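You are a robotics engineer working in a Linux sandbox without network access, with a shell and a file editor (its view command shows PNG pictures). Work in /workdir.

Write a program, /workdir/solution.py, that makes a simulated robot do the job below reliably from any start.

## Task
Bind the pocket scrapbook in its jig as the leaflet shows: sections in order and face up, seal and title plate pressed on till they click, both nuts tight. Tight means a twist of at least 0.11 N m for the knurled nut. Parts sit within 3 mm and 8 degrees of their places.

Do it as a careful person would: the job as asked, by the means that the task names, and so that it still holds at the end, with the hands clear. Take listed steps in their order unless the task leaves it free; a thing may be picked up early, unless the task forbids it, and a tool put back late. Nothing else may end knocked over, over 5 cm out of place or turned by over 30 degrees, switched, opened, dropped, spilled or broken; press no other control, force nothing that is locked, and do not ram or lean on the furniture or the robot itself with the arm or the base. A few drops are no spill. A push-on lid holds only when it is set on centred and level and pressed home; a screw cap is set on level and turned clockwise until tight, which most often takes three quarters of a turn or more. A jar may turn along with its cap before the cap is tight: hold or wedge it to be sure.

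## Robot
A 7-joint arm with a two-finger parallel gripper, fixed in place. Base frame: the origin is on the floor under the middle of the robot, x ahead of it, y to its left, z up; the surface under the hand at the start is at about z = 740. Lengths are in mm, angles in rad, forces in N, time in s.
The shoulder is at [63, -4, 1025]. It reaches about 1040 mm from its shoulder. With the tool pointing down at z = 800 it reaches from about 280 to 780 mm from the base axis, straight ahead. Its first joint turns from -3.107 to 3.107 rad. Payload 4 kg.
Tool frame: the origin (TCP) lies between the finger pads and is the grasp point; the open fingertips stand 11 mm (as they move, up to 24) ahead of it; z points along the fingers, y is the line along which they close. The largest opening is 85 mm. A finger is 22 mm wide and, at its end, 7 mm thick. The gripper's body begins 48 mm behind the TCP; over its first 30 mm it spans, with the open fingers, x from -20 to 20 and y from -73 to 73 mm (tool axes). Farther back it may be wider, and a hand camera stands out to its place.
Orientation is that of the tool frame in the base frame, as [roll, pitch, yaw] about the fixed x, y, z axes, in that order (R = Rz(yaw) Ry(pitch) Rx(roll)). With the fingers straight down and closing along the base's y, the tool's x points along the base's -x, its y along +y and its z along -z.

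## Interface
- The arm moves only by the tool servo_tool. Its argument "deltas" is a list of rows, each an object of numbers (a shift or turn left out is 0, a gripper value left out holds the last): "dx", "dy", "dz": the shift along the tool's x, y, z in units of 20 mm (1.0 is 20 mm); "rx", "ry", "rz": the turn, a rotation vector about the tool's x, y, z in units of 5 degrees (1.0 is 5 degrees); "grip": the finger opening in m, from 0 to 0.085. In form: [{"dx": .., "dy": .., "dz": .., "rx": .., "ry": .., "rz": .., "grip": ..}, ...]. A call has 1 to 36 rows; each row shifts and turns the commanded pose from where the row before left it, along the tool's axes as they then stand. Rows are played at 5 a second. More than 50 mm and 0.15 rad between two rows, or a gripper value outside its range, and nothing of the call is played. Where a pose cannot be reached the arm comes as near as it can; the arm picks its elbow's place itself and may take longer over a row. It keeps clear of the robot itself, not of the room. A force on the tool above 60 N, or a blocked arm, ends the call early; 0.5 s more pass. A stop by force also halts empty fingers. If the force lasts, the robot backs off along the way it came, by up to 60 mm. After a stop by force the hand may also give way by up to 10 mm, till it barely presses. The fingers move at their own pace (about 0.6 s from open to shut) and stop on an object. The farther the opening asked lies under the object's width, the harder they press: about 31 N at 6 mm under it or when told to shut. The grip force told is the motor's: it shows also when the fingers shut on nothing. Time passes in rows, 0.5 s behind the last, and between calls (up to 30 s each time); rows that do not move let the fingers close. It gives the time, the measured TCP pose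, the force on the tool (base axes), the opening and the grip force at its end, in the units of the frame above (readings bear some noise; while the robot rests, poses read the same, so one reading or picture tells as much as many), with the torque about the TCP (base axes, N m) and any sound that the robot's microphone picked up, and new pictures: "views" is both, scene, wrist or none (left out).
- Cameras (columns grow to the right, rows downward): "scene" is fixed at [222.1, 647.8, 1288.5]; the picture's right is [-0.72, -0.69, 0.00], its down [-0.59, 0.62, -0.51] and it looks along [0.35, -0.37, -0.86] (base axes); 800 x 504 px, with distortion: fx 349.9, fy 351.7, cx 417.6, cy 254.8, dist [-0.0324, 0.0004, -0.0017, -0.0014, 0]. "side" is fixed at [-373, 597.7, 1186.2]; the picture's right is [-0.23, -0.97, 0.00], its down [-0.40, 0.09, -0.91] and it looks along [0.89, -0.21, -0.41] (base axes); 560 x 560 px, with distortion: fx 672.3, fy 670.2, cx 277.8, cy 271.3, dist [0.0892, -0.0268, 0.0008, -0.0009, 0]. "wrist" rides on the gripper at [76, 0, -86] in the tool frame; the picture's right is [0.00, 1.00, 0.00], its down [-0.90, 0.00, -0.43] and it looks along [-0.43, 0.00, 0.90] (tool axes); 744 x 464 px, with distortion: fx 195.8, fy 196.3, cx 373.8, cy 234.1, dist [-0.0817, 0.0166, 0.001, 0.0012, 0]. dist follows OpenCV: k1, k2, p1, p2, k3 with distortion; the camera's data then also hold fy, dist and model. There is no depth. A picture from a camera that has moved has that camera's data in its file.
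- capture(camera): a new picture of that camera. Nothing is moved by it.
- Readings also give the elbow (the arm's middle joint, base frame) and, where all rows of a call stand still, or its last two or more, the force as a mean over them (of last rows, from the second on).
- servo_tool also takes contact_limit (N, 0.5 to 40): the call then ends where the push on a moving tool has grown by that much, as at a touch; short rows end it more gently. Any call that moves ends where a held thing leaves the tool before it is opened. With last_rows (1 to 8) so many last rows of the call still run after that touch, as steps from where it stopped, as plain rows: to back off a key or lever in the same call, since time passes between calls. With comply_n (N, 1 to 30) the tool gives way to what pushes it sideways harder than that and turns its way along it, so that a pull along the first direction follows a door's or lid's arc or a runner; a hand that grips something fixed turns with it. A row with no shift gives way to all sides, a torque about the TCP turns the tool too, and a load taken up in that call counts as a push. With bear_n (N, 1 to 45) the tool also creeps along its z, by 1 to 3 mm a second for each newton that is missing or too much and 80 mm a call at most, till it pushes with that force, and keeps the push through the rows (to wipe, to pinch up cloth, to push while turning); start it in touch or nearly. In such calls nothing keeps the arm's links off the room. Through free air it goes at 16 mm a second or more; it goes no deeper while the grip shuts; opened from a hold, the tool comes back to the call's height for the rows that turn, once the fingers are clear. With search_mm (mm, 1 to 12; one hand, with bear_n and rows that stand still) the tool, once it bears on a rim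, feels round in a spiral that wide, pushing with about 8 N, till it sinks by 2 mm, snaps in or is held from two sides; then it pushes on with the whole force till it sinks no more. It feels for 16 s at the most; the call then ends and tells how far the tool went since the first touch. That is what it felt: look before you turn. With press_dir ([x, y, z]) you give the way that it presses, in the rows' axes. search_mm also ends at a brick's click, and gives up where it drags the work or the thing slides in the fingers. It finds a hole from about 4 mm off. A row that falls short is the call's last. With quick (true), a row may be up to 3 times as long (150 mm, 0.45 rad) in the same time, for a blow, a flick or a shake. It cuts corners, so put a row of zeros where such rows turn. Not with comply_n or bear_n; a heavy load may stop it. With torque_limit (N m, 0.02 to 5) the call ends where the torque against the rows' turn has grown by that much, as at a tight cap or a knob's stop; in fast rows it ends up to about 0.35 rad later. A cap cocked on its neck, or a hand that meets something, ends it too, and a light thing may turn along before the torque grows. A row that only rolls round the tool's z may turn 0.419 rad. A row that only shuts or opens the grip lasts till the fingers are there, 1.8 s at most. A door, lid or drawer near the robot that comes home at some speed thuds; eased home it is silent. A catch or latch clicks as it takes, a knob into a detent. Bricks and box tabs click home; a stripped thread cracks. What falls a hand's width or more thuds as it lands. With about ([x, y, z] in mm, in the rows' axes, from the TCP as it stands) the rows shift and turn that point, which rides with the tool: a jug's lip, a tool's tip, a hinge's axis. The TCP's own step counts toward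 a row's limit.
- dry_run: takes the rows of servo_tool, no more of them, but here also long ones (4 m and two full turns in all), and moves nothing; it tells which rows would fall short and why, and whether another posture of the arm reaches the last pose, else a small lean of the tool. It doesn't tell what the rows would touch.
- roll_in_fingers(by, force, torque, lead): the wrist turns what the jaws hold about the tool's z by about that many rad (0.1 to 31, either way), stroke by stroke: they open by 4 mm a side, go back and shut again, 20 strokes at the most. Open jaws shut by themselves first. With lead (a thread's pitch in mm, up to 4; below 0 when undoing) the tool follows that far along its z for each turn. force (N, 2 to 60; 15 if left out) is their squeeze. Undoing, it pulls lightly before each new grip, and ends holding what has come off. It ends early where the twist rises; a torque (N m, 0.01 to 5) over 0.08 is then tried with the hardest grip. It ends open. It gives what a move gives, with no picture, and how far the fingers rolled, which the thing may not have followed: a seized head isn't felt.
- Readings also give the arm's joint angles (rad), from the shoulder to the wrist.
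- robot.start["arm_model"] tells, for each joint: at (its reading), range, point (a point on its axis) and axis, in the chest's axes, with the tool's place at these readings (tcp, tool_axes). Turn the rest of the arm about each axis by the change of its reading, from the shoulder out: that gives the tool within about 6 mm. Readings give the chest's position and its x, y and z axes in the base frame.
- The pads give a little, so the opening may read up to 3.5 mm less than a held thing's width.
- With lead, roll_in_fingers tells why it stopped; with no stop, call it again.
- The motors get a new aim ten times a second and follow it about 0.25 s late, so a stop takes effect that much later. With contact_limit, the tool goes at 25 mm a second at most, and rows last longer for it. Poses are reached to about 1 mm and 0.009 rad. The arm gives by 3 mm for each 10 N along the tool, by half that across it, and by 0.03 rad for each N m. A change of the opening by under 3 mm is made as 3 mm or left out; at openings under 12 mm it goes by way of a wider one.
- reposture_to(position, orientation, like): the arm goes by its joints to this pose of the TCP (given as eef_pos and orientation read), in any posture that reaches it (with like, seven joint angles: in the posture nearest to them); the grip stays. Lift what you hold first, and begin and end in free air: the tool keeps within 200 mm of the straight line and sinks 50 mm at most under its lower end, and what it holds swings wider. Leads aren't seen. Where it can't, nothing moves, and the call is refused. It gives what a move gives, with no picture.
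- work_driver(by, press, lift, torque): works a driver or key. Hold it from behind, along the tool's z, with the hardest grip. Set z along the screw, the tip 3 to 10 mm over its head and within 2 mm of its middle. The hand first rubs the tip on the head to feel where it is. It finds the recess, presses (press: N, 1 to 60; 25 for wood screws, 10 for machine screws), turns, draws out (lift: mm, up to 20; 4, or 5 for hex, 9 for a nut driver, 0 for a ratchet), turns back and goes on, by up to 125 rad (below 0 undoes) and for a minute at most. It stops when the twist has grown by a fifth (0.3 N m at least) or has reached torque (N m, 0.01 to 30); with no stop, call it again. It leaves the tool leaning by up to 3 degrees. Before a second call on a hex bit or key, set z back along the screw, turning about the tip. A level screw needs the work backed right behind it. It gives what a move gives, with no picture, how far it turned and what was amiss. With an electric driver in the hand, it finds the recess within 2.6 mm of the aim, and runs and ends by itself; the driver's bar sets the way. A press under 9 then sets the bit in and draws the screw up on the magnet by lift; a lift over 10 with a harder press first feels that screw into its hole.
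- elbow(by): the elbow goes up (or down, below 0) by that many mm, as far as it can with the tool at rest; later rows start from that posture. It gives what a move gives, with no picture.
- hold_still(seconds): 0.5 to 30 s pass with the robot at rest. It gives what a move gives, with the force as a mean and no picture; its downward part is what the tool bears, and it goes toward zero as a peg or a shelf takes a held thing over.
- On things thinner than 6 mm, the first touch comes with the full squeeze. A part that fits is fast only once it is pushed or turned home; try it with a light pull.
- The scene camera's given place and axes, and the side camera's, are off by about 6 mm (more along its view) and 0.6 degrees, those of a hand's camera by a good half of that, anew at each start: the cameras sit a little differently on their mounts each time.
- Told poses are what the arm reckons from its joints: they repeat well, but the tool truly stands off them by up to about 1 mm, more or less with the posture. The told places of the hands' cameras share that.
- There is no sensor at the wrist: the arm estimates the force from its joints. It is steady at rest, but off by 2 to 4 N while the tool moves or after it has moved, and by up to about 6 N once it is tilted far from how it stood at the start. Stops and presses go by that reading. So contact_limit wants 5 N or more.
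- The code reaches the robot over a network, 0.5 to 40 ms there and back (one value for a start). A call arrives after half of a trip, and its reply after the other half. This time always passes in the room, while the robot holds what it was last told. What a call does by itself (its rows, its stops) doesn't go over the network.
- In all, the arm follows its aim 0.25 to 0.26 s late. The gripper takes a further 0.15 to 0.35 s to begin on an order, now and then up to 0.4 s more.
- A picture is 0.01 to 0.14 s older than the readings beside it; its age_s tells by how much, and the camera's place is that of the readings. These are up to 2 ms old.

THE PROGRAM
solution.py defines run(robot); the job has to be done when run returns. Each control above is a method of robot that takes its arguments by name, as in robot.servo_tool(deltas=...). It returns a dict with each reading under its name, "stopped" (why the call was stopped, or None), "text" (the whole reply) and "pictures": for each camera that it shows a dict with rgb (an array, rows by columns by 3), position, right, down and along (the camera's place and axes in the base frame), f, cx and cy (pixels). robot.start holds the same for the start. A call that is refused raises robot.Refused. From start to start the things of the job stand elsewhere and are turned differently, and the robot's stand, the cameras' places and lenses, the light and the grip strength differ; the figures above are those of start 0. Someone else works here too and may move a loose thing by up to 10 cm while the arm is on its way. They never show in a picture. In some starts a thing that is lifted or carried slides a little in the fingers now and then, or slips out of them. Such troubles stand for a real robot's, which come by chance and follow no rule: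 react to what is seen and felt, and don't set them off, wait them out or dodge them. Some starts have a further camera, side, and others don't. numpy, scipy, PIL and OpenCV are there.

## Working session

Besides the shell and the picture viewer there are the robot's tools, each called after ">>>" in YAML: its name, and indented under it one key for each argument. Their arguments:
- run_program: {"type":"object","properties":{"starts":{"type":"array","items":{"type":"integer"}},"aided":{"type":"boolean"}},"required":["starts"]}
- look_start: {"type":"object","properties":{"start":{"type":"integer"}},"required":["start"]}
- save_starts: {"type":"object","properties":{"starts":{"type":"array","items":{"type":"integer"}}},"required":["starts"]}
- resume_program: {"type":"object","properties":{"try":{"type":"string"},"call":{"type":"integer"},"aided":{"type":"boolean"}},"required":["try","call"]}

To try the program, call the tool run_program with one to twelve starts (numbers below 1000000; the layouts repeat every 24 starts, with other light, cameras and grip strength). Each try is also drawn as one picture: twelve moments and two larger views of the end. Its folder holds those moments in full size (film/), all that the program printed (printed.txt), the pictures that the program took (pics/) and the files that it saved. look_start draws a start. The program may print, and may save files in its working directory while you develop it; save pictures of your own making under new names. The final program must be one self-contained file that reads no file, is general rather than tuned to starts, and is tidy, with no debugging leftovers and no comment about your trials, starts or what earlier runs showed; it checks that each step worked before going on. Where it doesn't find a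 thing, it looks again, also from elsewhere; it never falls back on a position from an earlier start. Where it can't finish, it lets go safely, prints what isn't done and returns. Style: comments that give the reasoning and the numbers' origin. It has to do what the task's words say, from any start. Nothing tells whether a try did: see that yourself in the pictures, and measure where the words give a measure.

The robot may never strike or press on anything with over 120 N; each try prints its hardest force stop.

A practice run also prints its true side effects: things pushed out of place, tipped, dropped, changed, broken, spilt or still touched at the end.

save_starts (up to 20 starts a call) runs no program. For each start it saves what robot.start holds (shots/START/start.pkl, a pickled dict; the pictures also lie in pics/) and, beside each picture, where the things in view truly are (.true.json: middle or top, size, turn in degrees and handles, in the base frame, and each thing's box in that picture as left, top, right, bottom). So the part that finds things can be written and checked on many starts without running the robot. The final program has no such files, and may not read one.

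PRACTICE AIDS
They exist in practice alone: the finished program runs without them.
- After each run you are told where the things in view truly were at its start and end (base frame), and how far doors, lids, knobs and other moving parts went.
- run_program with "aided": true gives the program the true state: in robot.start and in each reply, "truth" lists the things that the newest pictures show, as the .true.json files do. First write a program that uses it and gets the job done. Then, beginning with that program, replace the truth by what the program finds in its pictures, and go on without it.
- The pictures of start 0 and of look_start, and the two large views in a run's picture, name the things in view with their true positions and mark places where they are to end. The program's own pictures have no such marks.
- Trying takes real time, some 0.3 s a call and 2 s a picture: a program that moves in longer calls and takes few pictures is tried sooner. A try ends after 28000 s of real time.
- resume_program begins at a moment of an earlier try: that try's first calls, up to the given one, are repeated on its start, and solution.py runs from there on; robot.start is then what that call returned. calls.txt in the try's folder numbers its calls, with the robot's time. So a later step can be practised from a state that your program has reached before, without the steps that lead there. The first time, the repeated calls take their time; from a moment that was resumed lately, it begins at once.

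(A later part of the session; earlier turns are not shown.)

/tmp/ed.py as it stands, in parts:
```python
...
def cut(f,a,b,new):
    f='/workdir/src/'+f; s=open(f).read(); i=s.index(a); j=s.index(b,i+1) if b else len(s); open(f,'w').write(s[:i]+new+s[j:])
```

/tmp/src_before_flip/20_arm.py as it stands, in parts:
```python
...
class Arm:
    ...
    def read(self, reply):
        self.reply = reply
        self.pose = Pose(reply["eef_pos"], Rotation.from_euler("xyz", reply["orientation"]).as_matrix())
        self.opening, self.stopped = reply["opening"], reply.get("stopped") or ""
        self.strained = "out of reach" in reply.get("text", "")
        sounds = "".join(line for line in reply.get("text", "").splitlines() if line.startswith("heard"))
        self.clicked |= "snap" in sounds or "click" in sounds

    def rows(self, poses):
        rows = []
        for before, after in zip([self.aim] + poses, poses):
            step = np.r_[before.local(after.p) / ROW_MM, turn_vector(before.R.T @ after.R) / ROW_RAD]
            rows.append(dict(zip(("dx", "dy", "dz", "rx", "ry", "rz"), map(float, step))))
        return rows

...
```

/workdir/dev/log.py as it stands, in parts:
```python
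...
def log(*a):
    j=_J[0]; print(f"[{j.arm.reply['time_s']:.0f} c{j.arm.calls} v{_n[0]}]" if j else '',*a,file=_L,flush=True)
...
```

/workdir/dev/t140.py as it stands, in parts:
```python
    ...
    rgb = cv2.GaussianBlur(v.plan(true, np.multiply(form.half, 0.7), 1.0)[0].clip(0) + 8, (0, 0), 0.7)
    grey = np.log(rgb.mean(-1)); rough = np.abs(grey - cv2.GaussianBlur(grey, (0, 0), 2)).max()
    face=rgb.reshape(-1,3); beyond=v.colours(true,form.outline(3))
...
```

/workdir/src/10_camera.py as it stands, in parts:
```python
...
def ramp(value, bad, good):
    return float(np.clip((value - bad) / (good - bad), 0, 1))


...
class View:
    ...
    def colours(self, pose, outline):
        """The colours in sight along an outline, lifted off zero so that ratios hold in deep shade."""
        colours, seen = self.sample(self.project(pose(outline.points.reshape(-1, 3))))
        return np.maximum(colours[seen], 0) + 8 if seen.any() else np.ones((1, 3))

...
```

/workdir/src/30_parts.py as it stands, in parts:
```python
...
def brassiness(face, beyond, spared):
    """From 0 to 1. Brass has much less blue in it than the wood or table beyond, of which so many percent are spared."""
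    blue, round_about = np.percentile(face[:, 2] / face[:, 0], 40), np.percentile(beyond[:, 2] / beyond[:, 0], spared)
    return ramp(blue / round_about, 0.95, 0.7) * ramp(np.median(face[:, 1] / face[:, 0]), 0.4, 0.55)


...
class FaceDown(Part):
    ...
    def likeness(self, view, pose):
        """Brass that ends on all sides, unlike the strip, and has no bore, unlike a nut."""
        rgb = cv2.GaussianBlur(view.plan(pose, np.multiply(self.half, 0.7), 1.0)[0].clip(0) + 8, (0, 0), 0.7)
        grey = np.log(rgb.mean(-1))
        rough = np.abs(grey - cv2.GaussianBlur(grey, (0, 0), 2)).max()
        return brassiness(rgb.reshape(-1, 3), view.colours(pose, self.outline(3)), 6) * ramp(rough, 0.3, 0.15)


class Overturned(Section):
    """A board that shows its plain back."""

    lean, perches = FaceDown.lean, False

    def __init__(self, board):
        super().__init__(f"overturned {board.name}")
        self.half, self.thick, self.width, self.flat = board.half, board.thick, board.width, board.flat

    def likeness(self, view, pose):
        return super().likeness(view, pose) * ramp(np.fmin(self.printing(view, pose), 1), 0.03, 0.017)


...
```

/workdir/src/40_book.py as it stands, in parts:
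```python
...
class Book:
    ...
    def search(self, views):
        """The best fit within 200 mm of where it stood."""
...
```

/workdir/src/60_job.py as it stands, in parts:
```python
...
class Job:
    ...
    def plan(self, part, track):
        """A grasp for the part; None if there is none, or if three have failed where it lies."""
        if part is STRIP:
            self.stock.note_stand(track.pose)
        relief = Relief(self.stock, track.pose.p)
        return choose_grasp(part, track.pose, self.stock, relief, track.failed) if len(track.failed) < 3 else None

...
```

View /workdir/view/a.png

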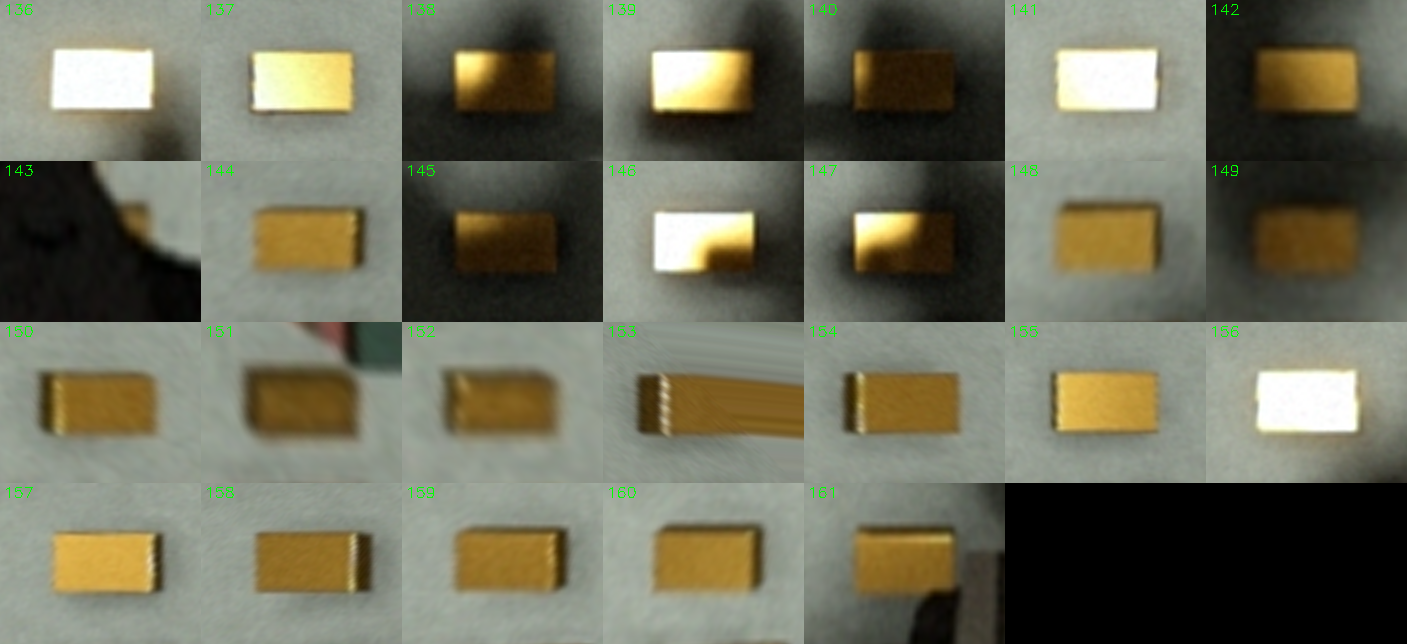

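```bash
cd /workdir; cat /tmp/ed.py; cat dev/t61.py | head -30; grep -l "overturned seal \[(" runs/*/log.txt | head; grep -l "overturned title plate \[(" runs/*/log.txt | head -20
```

```text
def sub(f,a,b,n=1):
    f='/workdir/src/'+f; s=open(f).read(); assert s.count(a)>=1,(f,a); open(f,'w').write(s.replace(a,b) if n==0 else s.replace(a,b,n))
def cut(f,a,b,new):
    f='/workdir/src/'+f; s=open(f).read(); i=s.index(a); j=s.index(b,i+1) if b else len(s); open(f,'w').write(s[:i]+new+s[j:])
from t41 import *
def pick(run,n): return [f for f in views(run) if f'/v{n:03d}' in f][0]
def pics(run,ns,cols=3,scale=0.6,crop=None):
    ims=[]
    for n in ns:
        r,n=(run,n) if isinstance(n,int) else n
        im=cv2.imread(pick(r,n)+'.png')
        if crop: im=im[crop[1]:crop[3],crop[0]:crop[2]]
        im=cv2.resize(im,None,fx=scale,fy=scale,interpolation=cv2.INTER_CUBIC); cv2.putText(im,str(n),(5,18),0,0.6,(0,0,255),2); ims.append(im)
    while len(ims)%cols: ims.append(0*ims[0])
    cv2.imwrite('/workdir/view/a.png',np.vstack([np.hstack(ims[k:k+cols]) for k in range(0,len(ims),cols)]))
if __name__=='__main__':
    pics(sys.argv[1],[int(a) for a in sys.argv[2].split(',')],int(sys.argv[3]) if len(sys.argv)>3 else 3,float(sys.argv[4]) if len(sys.argv)>4 else .6,[int(a) for a in sys.argv[5].split(',')] if len(sys.argv)>5 else None)
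runs/043_start218/log.txt
runs/044_start218/log.txt
runs/046_start218/log.txt
runs/048_start218/log.txt
runs/038_start213/log.txt
runs/039_start213/log.txt
runs/040_start213/log.txt
runs/041_start213/log.txt
runs/042_start213/log.txt
runs/074_start295/log.txt
```

```bash
cd /workdir; for r in 290 298 289; do echo "== $r"; awk '/== lay_back_cover/{f=1} /== survey_boards/{f=0} f' runs/074_start$r/log.txt | cut -c1-190 | head -70; done
```

```text
== 290
[35 c17 v8] == lay_back_cover cpu 6
[41 c22 v10]   bookfit 2 [0.48 0.04] 0.1 sup 0.87 shown 0.93
[45 c24 v11]   note back cover [('(-152.8,-137.6,755.1 y172.1 t0.5)', 0.93)]
[55 c26 v12]   note back cover [('(-151.5,-137.1,756.0 y172.1 t0.2)', 0.93)]
[57 c28 v13]   locate q 0.75 (-151.6,-137.0,754.9 y172.2 t0.1) from (-151.5,-137.1,756.0 y172.1 t0.2)
[58 c29 v13]  grasp back cover (-151.6,-137.0,754.9 y172.2 t0.1) side 180 lean [0. 0.] roll -63 cover 35.0 open 85 at [-19.   0.] doubt 1.3
[63 c32 v13]   grip 65 74.5 [1.4, -2.3, 0.7]
[63 c33 v14]   hold MOVED [ 0.65 -1.15  1.14] [ 0.13 -2.25  0.14] sup 0.81 0.81 op 74.5
[71 c36 v15]   bookfit 1 [-0.6  -0.47] -1.3 sup 0.94 shown 0.08
[71 c36 v15]   elbow -0.5
[76 c39 v16]   hold MOVED [1.16 0.88 0.38] [ 0.14 -2.6   0.23] sup 0.66 0.89 op 74.5
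[76 c39 v16]   bookfit 1 [-0.62 -0.2 ] -0.1 sup 0.69 shown 0.36
[84 c46 v16]   feel lay_back_cover True above goal 10.5 side [-1.06  0.28] F [0.0, -2.1, 2.4]
[86 c49 v17]   hold [1.16 0.88 0.38] [ 0.14 -2.6   0.23] sup 0.87 0.87 op 74.5
[86 c49 v17]   bookfit 1 [-0.65 -0.38] -0.1 sup 0.71 shown 0.34
[89 c51 v17]   feel lay_back_cover True above goal 10.6 side [-0.96 -0.12] F [-0.5, -2.5, 1.6]
[92 c54 v18]   hold [1.16 0.88 0.38] [ 0.14 -2.6   0.23] sup 0.87 0.87 op 74.5
[92 c54 v18]   bookfit 1 [-0.14 -0.48] -0.1 sup 0.71 shown 0.34
[93 c55 v18]   offer [ 0.   -0.77  0.  ] (-18.0,-1.5,809.1 y179.9 t2.6) goal (-17.9,-1.5,800.9 y179.9 t2.6)
[94 c56 v18]   feel lay_back_cover True above goal 10.8 side [-1.16  0.55] F [-0.1, -2.4, 1.5]
[97 c59 v19]   hold [1.16 0.88 0.38] [ 0.14 -2.6   0.23] sup 0.87 0.87 op 74.5
[97 c59 v19]   bookfit 1 [-0.13 -0.25] -0.1 sup 0.71 shown 0.38
[98 c60 v19]   offer [0.   0.77 0.  ] (-18.1,-0.1,808.3 y179.9 t2.8) goal (-17.9,0.1,800.9 y179.9 t2.6)
[99 c61 v19]   feel lay_back_cover True above goal 11.1 side [-0.56 -0.09] F [1.2, 0.3, 1.3]
[102 c64 v20]   hold [1.16 0.88 0.38] [ 0.14 -2.6   0.23] sup 0.81 0.82 op 74.5
[102 c64 v20]   bookfit 1 [-0.53 -0.53] -0.1 sup 0.75 shown 0.48
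[109 c70 v20]   offer [-0.77  0.    0.  ] (-18.9,-0.5,809.1 y179.5 t2.8) goal (-18.7,-0.7,800.9 y179.9 t2.6)
[110 c71 v20]   feel lay_back_cover True above goal 11.0 side [0.21 0.28] F [0.0, -3.1, 1.0]
[113 c74 v21]   hold [1.87 0.96 1.1 ] [ 0.14 -2.74  0.21] sup 0.81 0.85 op 74.5
[113 c74 v21]   bookfit 1 [-0.18 -0.18] 0.1 sup 0.7 shown 0.34
[114 c75 v21]   offer [0.77 0.   0.  ] (-17.8,-0.9,807.7 y179.9 t2.6) goal (-17.8,-0.8,800.3 y179.9 t2.7)
[115 c76 v21]   feel lay_back_cover True above goal 11.4 side [0.01 0.67] F [0.1, -2.6, 1.8]
[116 c77 v21] SETBACK the back cover doesn't go between the brackets
[116 c77 v21]  recover NoneType (-18.0,-1.2,817.6 y179.9 t2.6) 74.5
[127 c80 v21]   feel put_down True above goal 4.2 side [-0.44  0.83] F [0.5, -2.6, 2.1]
[130 c82 v21]  SET ASIDE at (-151.6,-137.0,754.9 y172.2 t0.1)
[135 c87 v23]   bookfit 2 [ 0.   -0.22] -0.0 sup 0.83 shown 0.95
[137 c89 v24]   note back cover [('(-151.3,-134.3,755.9 y172.1 t0.3)', 0.93)]
[139 c91 v25]   locate q 0.74 (-151.8,-134.9,754.8 y172.2 t0.2) from (-151.3,-134.3,755.9 y172.1 t0.3)
[140 c92 v25]  grasp back cover (-151.8,-134.9,754.8 y172.2 t0.2) side 180 lean [0. 0.] roll -64 cover 35.0 open 85 at [-19.   0.] doubt 1.3
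[144 c95 v25]   grip 65 74.5 [2.3, -3.7, 1.8]
[144 c96 v26]   hold [ 0.34 -0.93  0.4 ] [ 0.18 -1.63  0.29] sup 0.82 0.81 op 74.5
[152 c99 v27]   bookfit 1 [-0.69 -0.01] -1.4 sup 0.93 shown 0.08
[156 c101 v28]   hold MOVED [0.18 1.22 0.44] [ 0.13 -1.54  0.34] sup 0.63 0.86 op 74.5
[156 c101 v28]   bookfit 1 [-0.52  0.01] -0.1 sup 0.72 shown 0.36
[161 c105 v28]   feel lay_back_cover True above goal 11.4 side [ 0.2  -0.39] F [1.6, -2.1, 2.6]
[163 c108 v29]   hold MOVED [2.23 0.79 1.24] [-0.36 -4.59  0.07] sup 0.59 0.82 op 74.5
[163 c108 v29]   bookfit 1 [-0.38 -0.32] -0.1 sup 0.7 shown 0.36
[167 c110 v29]   feel lay_back_cover True above goal 7.7 side [-0.33  0.3 ] F [0.0, -1.9, 3.0]
[170 c115 v31] == new cpu 18
[170 c115 v31]   elbow -0.4
[220 c146 v46]   unclear ['(-335.0,20.7,755.4 y-8.9 t0.9)', '(-338.3,-9.9,759.7 y172.6 t1.8)']
[228 c152 v49]   note title plate [('(34.3,-174.8,756.0 y-12.5 t0.0)', 0.81)]
[228 c152 v49]    road map section (203.1,76.3,756.0 y14.1 t0.7) q 0.96 doubt 3.1 next 30.5 rival 18.5
[228 c152 v49]    marbled section (-353.3,-118.4,755.4 y-7.2 t1.9) q 0.81 doubt 8.2 next 60.6 rival 22.1
[228 c152 v49]    ledger section (242.6,-57.7,755.8 y18.2 t1.6) q 0.94 doubt 4.7 next 41.4 rival 28.1
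[228 c152 v49]    bus ticket section (-160.2,-2.9,755.5 y-8.8 t0.7) q 0.88 doubt 5.5 next 47.2 rival 28.6
[228 c152 v49]    postage section (288.1,101.0,754.8 y14.2 t0.3) q 0.94 doubt 3.7 next 51.9 rival 34.0
[228 c152 v49]    music section (-266.2,-130.3,755.9 y-7.0 t0.4) q 0.96 doubt 2.9 next 19.2 rival 25.1
[228 c152 v49]    blue patterned section (118.7,51.7,755.8 y18.1 t1.3) q 0.95 doubt 4.3 next 41.6 rival 39.6
[228 c152 v49]    moth section (-334.7,20.1,755.5 y-8.9 t0.5) q 0.84 doubt 10.9 next 45.0 rival 25.1
[228 c152 v49]    dictionary section (327.5,-33.5,755.4 y14.3 t1.2) q 0.88 doubt 4.6 next 18.5 rival 19.2
[228 c152 v49]    shell section (-247.6,9.1,755.4 y-7.0 t0.5) q 0.96 doubt 2.9 next 35.4 rival 20.0
[228 c152 v49]    front cover (157.3,-81.7,756.0 y16.3 t2.3) q 0.81 doubt 7.1 next 35.5 rival 23.9
[228 c152 v49]    tracks 15 bare 106 false [('(-338.3,-9.9,759.7 y172.6 t1.8)', 0.55, 25), ('(-281.8,13.7,755.5 y170.8 t0.2)', 0.52, 20), ('(238.2,83.8,749.9 y-166.2 t1.2)', 0.55, 24), ('(9.
[228 c152 v49] == thread road map section cpu 32
[233 c156 v51]   bookfit 2 [0.65 0.72] 0.0 sup 0.76 shown 0.99
[240 c161 v53]   locate q 0.81 (203.0,75.9,755.8 y14.1 t0.0) from (202.4,76.1,757.3 y14.2 t0.4)
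[241 c162 v53]  grasp road map section (203.0,75.9,755.8 y14.1 t0.0) side 90 lean [-2. 25.] roll 60 cover 9.2 open 68 at [0. 5.] doubt 3.5
[245 c165 v53]   grip 44 54.0 [1.2, -2.5, 3.0]
== 298
[36 c17 v8] == lay_back_cover cpu 6
[43 c22 v10]   bookfit 2 [0.16 0.06] 0.1 sup 0.83 shown 0.96
[47 c24 v11]   note back cover [('(-384.4,-55.6,744.2 y-169.4 t0.4)', 0.83)]
[58 c28 v12]   note back cover [('(-383.9,-55.7,744.3 y-169.4 t0.1)', 0.83)]
[60 c30 v13]   locate q 0.84 (-384.1,-55.8,743.6 y-169.4 t0.0) from (-383.9,-55.7,744.3 y-169.4 t0.1)
[61 c31 v13]  grasp back cover (-384.1,-55.8,743.6 y-169.4 t0.0) side 180 lean [ -0. -15.] roll -100 cover 37.1 open 85 at [-16.  -0.] doubt 3.4
[66 c34 v13]   grip 65 74.3 [0.1, 0.0, 0.7]
[66 c35 v14]   hold [0.09 0.85 0.3 ] [-0.11 -0.52 -0.13] sup 0.87 0.88 op 74.3
[76 c42 v15]   bookfit 1 [-0.82 -0.04] -0.3 sup 0.87 shown 0.88
[80 c46 v16]   hold [ 0.36 -0.41  0.64] [-0.04 -0.55 -0.02] sup 0.83 0.84 op 74.3
[80 c46 v16]   bookfit 1 [-0.84  0.16] 0.1 sup 0.68 shown 0.43
[83 c48 v16]   feel lay_back_cover True above goal 11.6 side [0.83 0.68] F [0.4, 0.5, 0.8]
[86 c51 v17]   hold [ 0.36 -0.41  0.64] [-0.04 -0.55 -0.02] sup 0.85 0.88 op 74.3
[86 c51 v17]   bookfit 1 [-0.02  0.2 ] -0.1 sup 0.69 shown 0.39
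[89 c53 v17]   feel lay_back_cover True above goal 10.5 side [0.33 0.68] F [1.6, -0.2, 0.8]
[91 c56 v18]   hold MOVED [ 1.   -0.95  1.41] [ 0.16 -2.49  0.34] sup 0.72 0.88 op 74.3
[91 c56 v18]   bookfit 1 [-0.39 -0.1 ] 0.0 sup 0.76 shown 0.43
[96 c60 v18]   offer [ 0.   -0.77  0.  ] (-18.8,0.6,807.5 y179.7 t12.5) goal (-19.1,0.4,799.4 y179.8 t12.5)
[98 c61 v18]   feel lay_back_cover True above goal 11.3 side [-0.05 -0.28] F [0.2, -1.7, 0.5]
[100 c64 v19]   hold [ 1.67 -0.58  2.18] [ 0.08 -2.7   0.31] sup 0.73 0.86 op 74.3
[100 c64 v19]   bookfit 1 [-0.95 -0.01] 0.1 sup 0.69 shown 0.41
[103 c66 v19]   offer [0.   0.77 0.  ] (-19.8,1.8,806.2 y-180.0 t12.4) goal (-19.6,1.6,798.7 y179.8 t12.3)
[104 c67 v19]   feel lay_back_cover True above goal 11.9 side [-0.34 -0.06] F [-1.6, -0.2, 1.7]
[107 c70 v20]   hold [ 1.67 -0.58  2.18] [ 0.08 -2.7   0.31] sup 0.77 0.85 op 74.3
[107 c70 v20]   bookfit 1 [-0.26  0.13] -0.0 sup 0.76 shown 0.38
[109 c72 v20]   offer [-0.77  0.    0.  ] (-20.1,0.7,806.6 y179.5 t12.4) goal (-20.4,0.8,798.7 y179.8 t12.3)
[111 c73 v20]   feel lay_back_cover True above goal 11.1 side [-0.05  0.13] F [-0.8, -1.3, 1.0]
[113 c76 v21]   hold [ 1.67 -0.58  2.18] [ 0.08 -2.7   0.31] sup 0.81 0.89 op 74.3
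[113 c76 v21]   bookfit 1 [-1.03  0.24] -0.1 sup 0.65 shown 0.41
[117 c79 v21]   offer [0.77 0.   0.  ] (-18.6,0.8,806.5 y179.9 t12.3) goal (-18.9,0.8,798.7 y179.8 t12.3)
[118 c80 v21]   feel lay_back_cover True above goal 10.7 side [0.46 0.23] F [-0.5, -0.4, 1.3]
[120 c81 v21] SETBACK the back cover doesn't go between the brackets
[120 c81 v21]  recover NoneType (-18.9,0.2,815.2 y179.8 t12.4) 74.3
[133 c89 v21]   feel put_down True above goal 5.4 side [0.05 0.03] F [-2.1, -1.9, 1.1]
[136 c91 v21]  SET ASIDE at (-384.1,-55.8,743.6 y-169.4 t0.0)
[143 c98 v23]   bookfit 2 [0.12 0.04] -0.0 sup 0.89 shown 0.96
[148 c102 v24]   note back cover [('(-384.6,-57.1,744.0 y-170.0 t0.1)', 0.84)]
[150 c104 v25]   locate q 0.86 (-384.8,-57.2,743.5 y-170.0 t0.0) from (-384.6,-57.1,744.0 y-170.0 t0.1)
[151 c105 v25]  grasp back cover (-384.8,-57.2,743.5 y-170.0 t0.0) side 180 lean [  0. -20.] roll -101 cover 37.8 open 85 at [-15.  -0.] doubt 3.2
[156 c108 v25]   grip 65 74.3 [-0.1, -1.7, 1.2]
[156 c109 v26]   hold [-0.93  0.73  0.48] [-0.14 -0.17  0.04] sup 0.92 0.92 op 74.3
[166 c116 v27]   bookfit 1 [-0.56 -0.73] -0.3 sup 0.73 shown 0.84
[170 c120 v28]   hold MOVED [-0.88 -0.95  0.59] [-0.08 -0.32  0.14] sup 0.55 0.89 op 74.3
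[170 c120 v28]   bookfit 1 [-0.76 -0.07] 0.2 sup 0.74 shown 0.46
[177 c125 v28]   feel lay_back_cover True above goal 12.1 side [0.95 0.4 ] F [1.2, -0.9, 0.4]
[179 c128 v29]   hold [-0.88 -0.95  0.59] [-0.08 -0.32  0.14] sup 0.89 0.9 op 74.3
[179 c128 v29]   bookfit 1 [-0.59 -0.04] -0.0 sup 0.68 shown 0.48
[182 c130 v29]   feel lay_back_cover True above goal 11.8 side [-0.05  0.3 ] F [0.0, 0.2, -0.1]
[185 c133 v30]   hold [-0.88 -0.95  0.59] [-0.08 -0.32  0.14] sup 0.9 0.9 op 74.3
[185 c133 v30]   bookfit 1 [-1.04  0.2 ] 0.1 sup 0.66 shown 0.46
[190 c137 v30]   offer [ 0.   -0.77  0.  ] (-19.0,0.4,807.6 y-180.0 t19.7) goal (-18.8,0.3,799.1 y179.9 t19.7)
[191 c138 v30]   feel lay_back_cover True above goal 11.5 side [0.09 0.54] F [0.5, 0.1, 2.7]
[193 c141 v31]   hold [-0.88 -0.95  0.59] [-0.08 -0.32  0.14] sup 0.88 0.88 op 74.3
[193 c141 v31]   bookfit 1 [-0.64 -0.05] -0.2 sup 0.69 shown 0.44
[195 c142 v31]   offer [0.   0.77 0.  ] (-18.8,1.5,806.6 y179.6 t19.8) goal (-18.8,1.8,799.1 y179.9 t19.7)
[196 c143 v31]   feel lay_back_cover True above goal 11.8 side [ 0.1  -0.04] F [0.9, -0.6, 2.7]
[199 c146 v32]   hold [-0.88 -0.95  0.59] [-0.08 -0.32  0.14] sup 0.87 0.87 op 74.3
[199 c146 v32]   bookfit 1 [-0.94  0.02] 0.1 sup 0.72 shown 0.44
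[202 c149 v32]   offer [-0.77  0.    0.  ] (-19.6,0.9,806.8 y-180.0 t19.7) goal (-19.6,1.0,799.1 y179.9 t19.7)
[204 c150 v32]   feel lay_back_cover True above goal 11.2 side [-0.11  0.75] F [1.1, 0.3, 2.4]
[206 c153 v33]   hold [-0.88 -0.95  0.59] [-0.08 -0.32  0.14] sup 0.9 0.91 op 74.3
[206 c153 v33]   bookfit 1 [-0.43  0.03] 0.0 sup 0.71 shown 0.48
[209 c155 v33]   offer [0.77 0.   0.  ] (-17.9,0.9,806.5 y179.9 t19.8) goal (-18.0,1.0,799.1 y179.9 t19.7)
[210 c156 v33]   feel lay_back_cover True above goal 11.5 side [-0.09  0.44] F [-1.1, 1.5, 1.4]
[211 c157 v33] SETBACK the back cover doesn't go between the brackets
[211 c157 v33]  recover NoneType (-17.9,0.5,816.2 y179.7 t19.7) 74.3
[225 c165 v33]   feel put_down True above goal 5.0 side [-0.04  0.46] F [0.1, -0.1, 2.2]
[228 c167 v33]  SET ASIDE at (-384.8,-57.2,743.5 y-170.0 t0.0)
[235 c174 v35]   bookfit 2 [-0.03 -0.02] -0.0 sup 0.89 shown 0.96
[240 c178 v36]   note back cover [('(-385.3,-58.8,744.0 y-169.9 t0.1)', 0.85)]
== 289
[36 c17 v8] == lay_back_cover cpu 6
[42 c22 v10]   bookfit 2 [ 0.16 -0.06] 0.0 sup 0.86 shown 0.94
[46 c24 v11]   note back cover [('(-127.8,-110.1,753.5 y67.9 t6.6)', 0.91)]
[55 c26 v12]   note back cover [('(-127.3,-110.7,753.1 y67.9 t6.5)', 0.91)]
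[56 c28 v13]   locate q 0.81 (-127.1,-110.6,752.3 y67.8 t6.6) from (-127.3,-110.7,753.1 y67.9 t6.5)
[58 c29 v13]  grasp back cover (-127.1,-110.6,752.3 y67.8 t6.6) side 0 lean [0. 0.] roll 12 cover 35.0 open 85 at [-19.   0.] doubt 1.9
[63 c32 v13]   grip 65 74.3 [1.0, 0.1, 0.8]
[63 c33 v14]   hold [0.76 0.69 0.21] [-0.17 -0.3  -0.24] sup 0.9 0.9 op 74.3
[69 c36 v15]   bookfit 1 [0.29 0.75] -0.1 sup 0.72 shown 0.44
[73 c38 v16] SETBACK the back cover sits askew in the fingers
[73 c38 v16]  recover NoneType (-18.5,-1.2,816.1 y0.3 t0.3) 74.3
[84 c41 v16]   feel put_down True above goal 21.3 side [-0.73  1.37] F [-1.2, -0.1, -0.5]
[86 c43 v16]  SET ASIDE at (-400.4,64.6,743.0 y180.0 t0.0)
[87 c44 v16]   elbow -0.41
[96 c49 v18]   bookfit 2 [0.08 2.49] -1.0 sup 0.87 shown 0.94
[96 c49 v18]   elbow 0.41
[103 c54 v19]   note back cover []
[105 c56 v20]   note back cover []
[115 c60 v20]   elbow -0.39
[118 c62 v20]   elbow -0.39
[121 c65 v21]   note back cover []
[132 c70 v22]   note back cover []
[141 c72 v23]   note back cover []
[149 c74 v24]   note back cover []
[157 c76 v25]   note back cover []
[170 c78 v26]   note back cover []
[179 c80 v27]   note back cover []
[190 c82 v28]   note back cover []
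[199 c84 v29]   note back cover []
[209 c86 v30]   note back cover []
[220 c88 v31]   note back cover []
[232 c90 v32]   note back cover []
[246 c92 v33]   note back cover []
[255 c94 v34]   note back cover []
[262 c96 v35]   note back cover []
[270 c98 v36]   note back cover []
[277 c100 v37]   note back cover []
[285 c102 v38]   note back cover []
[294 c104 v39]   note back cover []
[302 c106 v40]   note back cover []
[311 c108 v41]   note back cover []
[319 c110 v42]   note back cover []
[327 c112 v43]   note back cover []
[336 c114 v44]   note back cover []
[345 c116 v45]   note back cover []
[354 c118 v46]   note back cover []
[363 c120 v47]   note back cover []
[371 c122 v48]   note back cover []
[379 c124 v49]   note back cover []
[389 c126 v50]   note back cover []
[389 c126 v50] SETBACK the back cover is not in sight
[389 c126 v50]  recover NoneType (205.8,-49.2,863.2 y90.1 t0.2) 0.0
[403 c132 v52]   bookfit 2 [ 0.14 -0.25] -0.0 sup 0.86 shown 0.95
[407 c134 v53]   note back cover []
[413 c136 v54]   note back cover []
[420 c138 v55]   note back cover []
[427 c140 v56]   note back cover []
[439 c142 v57]   note back cover []
[450 c144 v58]   note back cover []
[463 c146 v59]   note back cover []
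[474 c148 v60]   note back cover []
[487 c150 v61]   note back cover []
[498 c152 v62]   note back cover []
[511 c154 v63]   note back cover []
[524 c156 v64]   note back cover []
[531 c158 v65]   note back cover []
[539 c160 v66]   note back cover []
[546 c162 v67]   note back cover []
[554 c164 v68]   note back cover []
[562 c166 v69]   note back cover []
```

```bash
cd /workdir; cat > dev/t141.py <<'E'
import glob,re,collections
C=collections.Counter(); rows=[]
for f in sorted(glob.glob('/workdir/runs/0*_start*/log.txt')):
    run=f.split('/')[-2]
    if int(run[:3])<30: continue
    L=open(f).read().splitlines()
    if not any('== lay_back_cover' in l for l in L): continue
    seq=[];hold=None;nud='0'
    for l in L:
        if '== survey' in l or '== new' in l: break
        if m:=re.search(r'hold (?:MOVED )?\[([^\]]*)\] \[([^\]]*)\]',l): hold=[float(x) for x in (m[1]+' '+m[2]).split()]
        if m:=re.search(r'offer \[([^\]]*)\]',l): nud=' '.join(m[1].split()[:2])
        if m:=re.search(r'feel lay_back_cover (\w+) above goal ([\d.-]+)',l): seq.append((nud,float(m[2]),hold)); nud='0'
    C[len(seq)]+=1; rows.append((run,seq))
print(sorted(C.items()))
for run,seq in rows:
    if len(seq)>=3: print(run,len(seq),'first',seq[0][1:],'last',seq[-1])
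import numpy as np
a=np.array([seq[0][2] for run,seq in rows if len(seq)==1]); print('one',a.mean(0).round(2),a.std(0).round(2))
a=np.array([seq[0][2] for run,seq in rows if len(seq)>1]); print('more',a.mean(0).round(2),a.std(0).round(2))
E
python dev/t141.py; sed -n 1,190p src/20_arm.py
```

```text
[(0, 3), (1, 85), (2, 13), (3, 2), (4, 3), (5, 2), (6, 2), (7, 3), (8, 2), (12, 1), (20, 1), (29, 1)]
032_start147 6 first (11.7, [1.03, -0.82, 0.95, -0.56, -0.69, 0.12]) last ('0. -0.77', 7.6, [1.03, -0.82, 0.95, -0.56, -0.69, 0.12])
033_start173 12 first (13.3, [-0.46, -1.6, 0.74, -0.26, -0.6, 0.42]) last ('0. -0.77', 7.5, [-0.95, 0.66, -13.52, -0.15, 1.29, -0.4])
033_start178 7 first (12.6, [5.98, -0.08, -0.24, 0.78, 0.24, 0.49]) last ('0', 6.7, [0.23, -1.35, -0.34, 0.04, -0.27, 0.15])
033_start179 7 first (11.0, [-0.0, -0.55, 0.17, -0.27, -0.17, 0.09]) last ('0', 7.3, [0.12, 0.57, 0.06, -0.34, -0.25, 0.25])
035_start221 4 first (9.0, [-0.22, 0.29, -0.17, 0.65, -0.47, 0.08]) last ('-0.77 0.', 8.6, [-0.22, 0.29, -0.17, 0.65, -0.47, 0.08])
035_start226 4 first (12.1, [-0.09, 1.65, 0.52, -0.24, 0.82, 2.62]) last ('-0.77 0.', 7.5, [-0.09, 1.65, 0.52, -0.24, 0.82, 2.62])
035_start227 4 first (10.2, [-1.03, 0.16, -0.63, -0.36, -0.55, -0.05]) last ('-0.77 0.', 7.1, [-1.03, 0.16, -0.63, -0.36, -0.55, -0.05])
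053_start230 3 first (12.4, [0.4, -0.86, -0.17, 0.09, 0.07, 0.04]) last ('0. -0.77', 8.0, [0.48, 0.26, -0.13, 0.07, 0.09, 0.14])
055_start242 8 first (11.2, [0.43, 0.52, 0.17, 0.25, -0.98, 0.07]) last ('0', 7.5, [1.35, 0.17, 0.39, -0.03, -0.9, -0.02])
055_start243 20 first (11.8, [0.85, 0.36, 0.26, -0.47, -0.59, 0.75]) last ('0', 7.1, [0.21, 0.89, 0.92, 0.01, -0.64, 0.23])
055_start245 5 first (12.3, [-0.18, -0.77, 0.96, 0.08, -0.75, 0.31]) last ('-0.77 0.', 8.5, [0.71, -0.14, 1.11, 0.05, -0.77, 0.37])
055_start250 7 first (11.8, [-6.09, 1.36, -7.46, 0.07, -0.07, 5.09]) last ('0', 6.6, [-2.37, 0.0, 0.01, -0.02, -0.22, -0.09])
060_start269 6 first (13.0, [0.59, 0.03, -0.01, -0.39, 1.23, -0.42]) last ('0', 8.8, [0.35, 0.81, 0.53, -0.03, 0.45, -0.56])
070_start274 5 first (11.7, [1.28, -0.06, 1.07, -0.08, -0.5, 0.36]) last ('-0.77 0.', 7.4, [1.28, -0.06, 1.07, -0.08, -0.5, 0.36])
074_start290 8 first (10.5, [1.16, 0.88, 0.38, 0.14, -2.6, 0.23]) last ('0', 7.7, [2.23, 0.79, 1.24, -0.36, -4.59, 0.07])
074_start291 3 first (10.8, [0.03, -0.31, 0.1, -0.26, -1.15, 0.29]) last ('0. -0.77', 6.8, [0.03, -0.31, 0.1, -0.26, -1.15, 0.29])
074_start298 29 first (11.6, [0.36, -0.41, 0.64, -0.04, -0.55, -0.02]) last ('-0.77 0.', 7.4, [-0.37, -0.47, -0.03, 0.34, -0.22, 0.18])
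one [ 0.19  0.02 -0.02 -0.06  0.13 -0.18] [0.76 0.66 0.51 0.26 0.86 0.93]
more [ 0.35 -0.03 -0.25 -0.03 -0.59  0.47] [2.04 0.78 1.62 0.44 1.85 1.08]


# ---------------------------------------------------------------- the arm

ROW_MM, ROW_RAD = 20.0, math.radians(5)  # servo_tool's units
MOST_ROWS = 36
SHOULDER = np.array([60.0, 0.0, 1025.0])
WRIST_TO_TCP = 309.5  # from the arm's model, as is the 735 mm of upper arm and forearm together
CAMERA_ON_HAND = np.array([76.0, 0.0, -86.0])
REACH = 720.0  # shoulder to wrist, with the elbow still a little bent
MOST_WRIST_ROLL = math.radians(150)  # the last joint ends at 175 degrees
TOUCH = 6.0  # N; the force reading errs by up to 4 N while the arm moves
HELD_BACK = 2.5  # mm; a free arm ends within half of this of its aim


class Setback(Exception):
    """A step went wrong in a way that another try may mend."""


class Missing(Setback):
    """A part is nowhere to be seen."""


def downward(angle):
    """Tool axes with the fingers straight down and the camera's side (tool x) at this angle."""
    return np.c_[heading(angle), np.cross(-UP, heading(angle)), -UP]


def stance(pose):
    """A tool pose's roll against the direction away from the shoulder, and its lean in its own axes."""
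    axis = np.cross(-UP, pose.R[:, 2])
    lean = unit(axis) * math.atan2(np.linalg.norm(axis), -pose.R[2, 2])
    upright = turn(-lean) @ pose.R
    return wrap(bearing(upright[:, 0]) - bearing(pose.p - SHOULDER)), lean @ upright


def in_reach(tool):
    wrist = tool((0, 0, -WRIST_TO_TCP))
    return (np.linalg.norm(wrist - SHOULDER) <= REACH and level_gap(wrist, SHOULDER) > 230
            and abs(stance(tool)[0]) < MOST_WRIST_ROLL - 0.3 * tool.tilt)


def drawn_in(tool):
    """The same pose, shifted level toward the shoulder as far as it takes to reach it."""
    wrist = tool((0, 0, -WRIST_TO_TCP)) - SHOULDER
    excess = math.hypot(*wrist[:2]) - math.sqrt((REACH + 5) ** 2 - wrist[2] ** 2)
    return tool.shifted(-max(excess, 0.0) * unit(at_height(wrist, 0)))


def between(a, b, step):
    """Poses along the straight line from a to b. The hand rolls the way round that the last joint allows."""
    (roll_a, lean_a), (roll_b, lean_b) = stance(a), stance(b)
    first = roll_a + bearing(a.p - SHOULDER)
    roll = roll_b - roll_a + wrap(bearing(b.p - SHOULDER) - bearing(a.p - SHOULDER))
    swing = abs(roll) + np.linalg.norm(lean_b - lean_a)
    count = max(1, math.ceil(max(np.linalg.norm(b.p - a.p) / step, swing / 0.13)))  # a row turns 0.15 rad at most
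    return [Pose(a.p + s * (b.p - a.p), downward(first + s * roll) @ turn(lean_a + s * (lean_b - lean_a)))
            for s in np.arange(1, count + 1) / count]


class Arm:
    """The controls in terms of poses. aim is the commanded pose, from which the next rows count."""

    def __init__(self, robot):
        self.robot = robot
        self.mount = np.zeros(6)
        self.clicked = False
        self.read(robot.start)
        self.aim = self.pose

    def read(self, reply):
        self.reply = reply
        self.pose = Pose(reply["eef_pos"], Rotation.from_euler("xyz", reply["orientation"]).as_matrix())
        self.opening, self.stopped = reply["opening"], reply.get("stopped") or ""
        self.strained = "out of reach" in reply.get("text", "")
        sounds = "".join(line for line in reply.get("text", "").splitlines() if line.startswith("heard"))
        self.clicked |= "snap" in sounds or "click" in sounds

    def rows(self, poses):
        rows = []
        for before, after in zip([self.aim] + poses, poses):
            step = np.r_[before.local(after.p) / ROW_MM, turn_vector(before.R.T @ after.R) / ROW_RAD]
            rows.append(dict(zip(("dx", "dy", "dz", "rx", "ry", "rz"), map(float, step))))
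        return rows

    def play(self, poses, grip=None, **options):
        """Runs one row a pose. True if it ended at a touch that it was told to feel for."""
        far = not options and max(np.linalg.norm(pose.p - self.aim.p) for pose in poses) > 60
        count = 6 if far and max(pose.tilt for pose in poses) > 0.15 else MOST_ROWS
        for first in range(0, len(poses), count):
            if far:
                self.raise_elbow()
            part = poses[first:first + count]
            rows = self.rows(part)
            if grip is not None:
                rows[0]["grip"] = float(np.clip(grip, 0, 85)) / 1000
            self.read(self.robot.servo_tool(deltas=rows, **options))
            self.aim = self.commanded([self.aim] + part, options)
            if self.stopped and options and "left the tool" not in self.stopped:
                return True
            if self.stopped or (self.strained and not alike(self.pose, part[-1], 5, 0.05)):
                raise Setback(self.stopped or "the arm can't get there")
        return False

    def swivel(self):
        """The angle by which the elbow stands aside from its highest place."""
        axis = unit(self.pose((0, 0, -WRIST_TO_TCP)) - SHOULDER)
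        aside, elbow = unit(np.cross(UP, axis)), self.reply["elbow"] - SHOULDER
        return math.atan2(elbow @ aside, elbow @ np.cross(axis, aside))

    def raise_elbow(self):
        """The elbow drifts aside when the hand leans at long reach, and then the wrist's joints run out."""
        for _ in range(4):
            if abs(self.swivel()) > 0.35:  # what MOST_WRIST_ROLL leaves to spare
                self.read(self.robot.elbow(by=100))

    def flipped(self):
        """Whether the wrist has bent over backward, as it may while the hand leans far."""
        return self.reply["joint angles"][5] < 0

    def straighten(self, toward=None):
        """Goes into the plain posture, with the elbow up and the wrist unrolled: where it is, or toward a point."""
        toward, (swung, leant, *_, rolled) = self.pose.p if toward is None else toward, self.reply["joint angles"]
        here, away = bearing(self.pose.p - SHOULDER), bearing(toward - SHOULDER)
        # Each is the TCP's bearing, distance and height from the shoulder, the tool's pitch, and the joints' angles.
        # An upper arm that leans back would sweep round into the robot's camera pole, so it is set upright first.
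        upright = (here, 270, -45, 0.0, (swung, 0.0, wrap(swung - here), 2.1, 0.0, 1.04, rolled))
        stretched = (away, 515, 240, -1.24, (away, -0.2, 0.0, 2.0, 0.0, 0.1, 0.0))  # the way back for a flipped wrist
        plain = (away, np.clip(level_gap(toward, SHOULDER), 400, 500), -40, 0.0, (away, 0.3, 0.0, 1.5, 0.0, 1.3, 0.0))
        for angle, out, up, pitch, joints in [upright] * bool(leant < -0.2) + [stretched] * bool(self.flipped()) + [plain]:
            place, yaw = SHOULDER + out * heading(angle) + up * UP, wrap(angle + joints[-1])
            with contextlib.suppress(self.robot.Refused):
                self.read(self.robot.reposture_to(position=place.tolist(), orientation=[math.pi, pitch, float(yaw)],
                                                  like=list(map(float, joints))))
                self.aim = self.pose

    def commanded(self, poses, options):
        """Where the robot counts on from after a call along these poses."""
        if "row's line" in self.stopped:
            path = [pose for a, b in zip(poses, poses[1:]) for pose in between(a, b, 0.2)]
            return min(path, key=lambda pose: np.linalg.norm(pose.p - self.pose.p))
        last, gap = poses[-1], np.linalg.norm(poses[-1].p - self.pose.p)
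        if "contact_limit" in options and gap > HELD_BACK and not (self.stopped or self.strained):
            return last
        if self.stopped or "bear_n" in options or gap > 5:
            return self.pose
        # The readings scatter about the commanded pose; leaning toward them keeps small errors from adding up.
        return last.nudged(0.4 * np.r_[self.pose.p - last.p, turn_vector(self.pose.R @ last.R.T)])

    def move(self, *goals, step=35.0, **options):
        """Goes through the goals, step mm a row, and rests for a row so that a picture shows the last pose."""
        poses = [self.aim]
        for goal in goals:
            poses += map(drawn_in, between(poses[-1], goal, step))
        return self.play(poses[1:] + poses[-1:], **options)

    def feel(self, goal, step=3.0):
        """Goes slowly up or down to the goal; True if something was met. In the last 5 mm that only holds it back."""
        return self.move(goal, step=step, contact_limit=TOUCH) or abs(self.pose.p[2] - goal.p[2]) > HELD_BACK

    def rise(self, by, step=20.0):
        self.move(self.aim.shifted(by * UP), step=step)

    def settle(self, goal, within=0.4):
        """The joints stick and come to rest up to 1 mm off, elsewhere after each new approach of 3 mm or more."""
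        for _ in range(6):
            self.move(goal.shifted(3 * UP), goal)
            twist = abs(turn_vector(self.pose.R @ goal.R.T)[2])
            if level_gap(self.pose.p, goal.p) + 20 * twist < within:
                break

    def grip(self, opening):
        self.play([self.aim], grip=opening)

    def bear(self, force, **options):
        self.play([self.aim] * 4, bear_n=force, **options)

    def wipe(self, way, force):
        """Slides the fingertips this way over what they touch, pressing down on it."""
        self.play(between(self.aim, self.aim.shifted(way), 4.0), bear_n=force, press_dir=list(-self.aim.R[2]))

    def roll(self, **options):
        self.read(self.robot.roll_in_fingers(**options))
        self.aim = self.pose

    def look(self):
        picture = self.robot.capture(camera="wrist")["pictures"]["wrist"]
        return View(picture, self.mount, self.pose, self.opening)
```

```bash
cd /workdir; cat > /tmp/e1.py <<'E'
import sys; sys.path.insert(0,'/tmp')
from ed import *
cut('30_parts.py','''        """Brass that ends on all sides, unlike the strip, and has no bore''','''

class Overturned''','''        """Brass that ends on all sides, unlike the strip, with no bore or lettering. From above it mirrors the lamp."""
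        rgb = cv2.GaussianBlur(view.plan(pose, np.multiply(self.half, 0.7), 1.0)[0].clip(0) + 8, (0, 0), 0.7)
        grey, beyond = np.log(rgb.mean(-1)), view.colours(pose, self.outline(3))
        spots = cv2.morphologyEx(grey, cv2.MORPH_BLACKHAT, np.ones((7, 7), np.uint8), borderType=cv2.BORDER_REPLICATE)
        burnt_out = ramp(np.median(rgb[..., 1]), 240, 260) * ramp(np.percentile(beyond[:, 2], 90), 250, 225)
        return max(brassiness(rgb.reshape(-1, 3), beyond, 6), 0.8 * burnt_out) * ramp(spots.max(), 0.22, 0.1)
''')
E
cp -r src /tmp/src_074; python /tmp/e1.py; bash dev/build.sh dev/log.py; cd dev; sed -i 's/rough = np.abs(grey - cv2.GaussianBlur(grey, (0, 0), 2)).max()/rough = cv2.morphologyEx(grey, cv2.MORPH_BLACKHAT, np.ones((7, 7), np.uint8), borderType=cv2.BORDER_REPLICATE).max()/' t140.py; python t140.py | cut -c1-100; head -12 t41.py; cat build.sh
```

```text
2803 solution.py
136 sup 0.93 shown 1.0 like 0.8 0.8 rough 0.01 face [260. 262. 262.] blue 1.01 round 0.71 g/r 1.01 (
137 sup 0.82 shown 1.0 like 1.0 1.0 rough 0.05 face [256. 261. 171.] blue 0.63 round 0.92 g/r 1.01 (
138 sup 0.86 shown 1.0 like 0.0 0.0 rough 0.41 face [64. 42. 15.] blue 0.23 round 0.82 g/r 0.68 (37.
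139 sup 0.92 shown 1.0 like 0.0 0.0 rough 0.58 face [262. 260. 170.] blue 0.55 round 0.51 g/r 0.99 (
140 sup 0.89 shown 1.0 like 0.37 0.36 rough 0.18 face [49. 33. 13.] blue 0.25 round 0.81 g/r 0.67 (3
141 sup 0.98 shown 1.0 like 0.8 0.8 rough 0.03 face [262. 262. 261.] blue 1.0 round 0.89 g/r 1.0 (36
142 sup 0.98 shown 1.0 like 0.34 0.34 rough 0.18 face [150. 115.  44.] blue 0.28 round 0.76 g/r 0.76
143 sup 0.0 shown 0.0 like 0.0 0.0 rough 0.52 face [25. 25. 22.] blue 0.86 round 1.0 g/r 0.97 (36.3,
144 sup 0.91 shown 1.0 like 1.0 1.0 rough 0.03 face [174. 136.  55.] blue 0.31 round 0.49 g/r 0.78 (
145 sup 0.88 shown 1.0 like 0.24 0.42 rough 0.19 face [56. 38. 14.] blue 0.24 round 0.78 g/r 0.68 (3
146 sup 0.88 shown 1.0 like 0.0 0.0 rough 0.64 face [262. 261. 226.] blue 0.72 round 0.76 g/r 1.0 (3
147 sup 0.88 shown 1.0 like 0.0 0.0 rough 0.57 face [84. 59. 19.] blue 0.25 round 0.83 g/r 0.69 (36.
148 sup 0.98 shown 1.0 like 1.0 1.0 rough 0.03 face [173. 137.  56.] blue 0.32 round 0.74 g/r 0.8 (3
149 sup 0.96 shown 1.0 like 1.0 1.0 rough 0.07 face [103.  75.  26.] blue 0.25 round 0.5 g/r 0.72 (3
150 sup 0.89 shown 1.0 like 1.0 0.8 rough 0.07 face [145. 110.  41.] blue 0.28 round 0.75 g/r 0.76 (
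151 sup 0.87 shown 1.0 like 0.38 0.99 rough 0.17 face [114.  85.  32.] blue 0.29 round 0.82 g/r 0.75
152 sup 0.94 shown 1.0 like 0.92 0.85 rough 0.11 face [130.  98.  37.] blue 0.28 round 0.81 g/r 0.75
153 sup 0.92 shown 0.48 like 0.15 0.0 rough 0.07 face [133. 100.  40.] blue 0.3 round 0.32 g/r 0.75 
154 sup 0.94 shown 1.0 like 1.0 0.76 rough 0.04 face [143. 108.  39.] blue 0.27 round 0.75 g/r 0.75 
155 sup 0.8 shown 1.0 like 1.0 1.0 rough 0.05 face [215. 173.  74.] blue 0.34 round 0.94 g/r 0.8 (36
156 sup 0.96 shown 1.0 like 0.8 0.8 rough 0.01 face [262. 262. 262.] blue 1.0 round 0.78 g/r 1.0 (36
157 sup 0.75 shown 1.0 like 1.0 1.0 rough 0.03 face [225. 180.  78.] blue 0.35 round 0.59 g/r 0.8 (3
158 sup 0.97 shown 1.0 like 0.0 0.28 rough 0.06 face [153. 117.  46.] blue 0.3 round 0.26 g/r 0.77 (
159 sup 0.94 shown 1.0 like 0.27 1.0 rough 0.05 face [162. 124.  49.] blue 0.3 round 0.34 g/r 0.77 (
160 sup 0.9 shown 1.0 like 1.0 1.0 rough 0.03 face [173. 136.  56.] blue 0.32 round 0.78 g/r 0.79 (3
161 sup 0.92 shown 0.78 like 1.0 1.0 rough 0.05 face [147. 112.  42.] blue 0.28 round 0.86 g/r 0.76 
from t40 import *
import re
def views(run):
    return sorted(f[:-4] for f in glob.glob(f'/workdir/runs/{run}/v*.png'))
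def steps(run):
    out=[]
    for l in open(f'/workdir/runs/{run}/log.txt'):
        m=re.match(r'\[(\d+) c(\d+) v(\d+)\] == (\w+) (.*?) ?cpu',l)
        if m: out.append((int(m[3]),m[4],m[5]))
    return out
def calpose(run):
    for l in open(f'/workdir/runs/{run}/log.txt'):
#!/bin/bash
# build.sh [extra files]: concatenates src/*.py (+extras) into solution.py
cd /workdir; cat src/*.py "$@" > solution.py; python -m py_compile solution.py && wc -l solution.py
```

```bash
cd /workdir/dev; python t61.py 074_start289 13,14,15,16 2 1.0; grep -h "overturned.* \[(" ../runs/04[2-8]_start21[38]/log.txt | head -40 | cut -c1-140
```

```text
[710 c497 v4]   note overturned title plate [('(48.0,-86.3,745.0 y1.0 t0.0)', 0.63)]
[720 c499 v5]   note overturned title plate [('(48.0,-85.9,744.9 y1.7 t0.0)', 0.78)]
[766 c517 v10]   note overturned title plate [('(63.6,-83.2,745.0 y1.0 t0.0)', 0.95)]
[782 c519 v11]   note overturned title plate [('(63.9,-83.2,745.0 y2.5 t0.0)', 0.95)]
[807 c530 v14]   note overturned title plate [('(79.9,-81.3,745.0 y2.6 t0.0)', 0.9)]
[819 c532 v15]   note overturned title plate [('(80.2,-81.2,745.0 y4.7 t0.0)', 0.9)]
[863 c556 v23]   note overturned title plate [('(144.6,-138.7,745.0 y137.7 t0.0)', 0.69)]
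[866 c558 v24]   note overturned title plate [('(144.2,-139.2,745.0 y137.8 t0.0)', 0.78)]
[905 c579 v30]   note overturned title plate [('(145.1,-138.3,745.0 y-97.9 t0.0)', 0.68)]
[909 c581 v31]   note overturned title plate [('(144.5,-138.2,745.0 y-98.3 t0.0)', 0.78)]
[930 c592 v34]   note overturned title plate [('(105.0,-132.1,756.0 y-99.0 t0.0)', 0.68)]
[955 c602 v38]   note overturned title plate [('(104.5,-128.5,756.0 y-98.7 t0.0)', 0.87)]
[966 c604 v39]   note overturned title plate [('(107.3,-131.0,755.9 y-98.3 t0.0)', 0.87)]
[861 c613 v10]   note overturned seal [('(-174.2,-147.6,747.0 y-60.0 t0.0)', 0.83)]
[865 c615 v11]   note overturned seal [('(-176.7,-147.0,746.9 y-60.0 t0.0)', 0.83)]
[862 c613 v10]   note overturned seal [('(-174.3,-146.1,747.0 y-60.0 t0.0)', 0.87)]
[865 c615 v11]   note overturned seal [('(-176.9,-145.2,746.9 y-60.0 t0.0)', 0.87)]
[861 c614 v11]   note overturned seal [('(-174.8,-147.7,747.0 y-60.0 t0.0)', 0.79)]
[864 c616 v12]   note overturned seal [('(-177.1,-146.7,746.9 y-60.0 t0.0)', 0.79)]
[876 c619 v10]   note overturned seal [('(-175.2,-146.9,747.0 y0.0 t0.0)', 0.83)]
[880 c621 v11]   note overturned seal [('(-177.4,-146.0,747.0 y0.0 t0.0)', 0.83)]
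```

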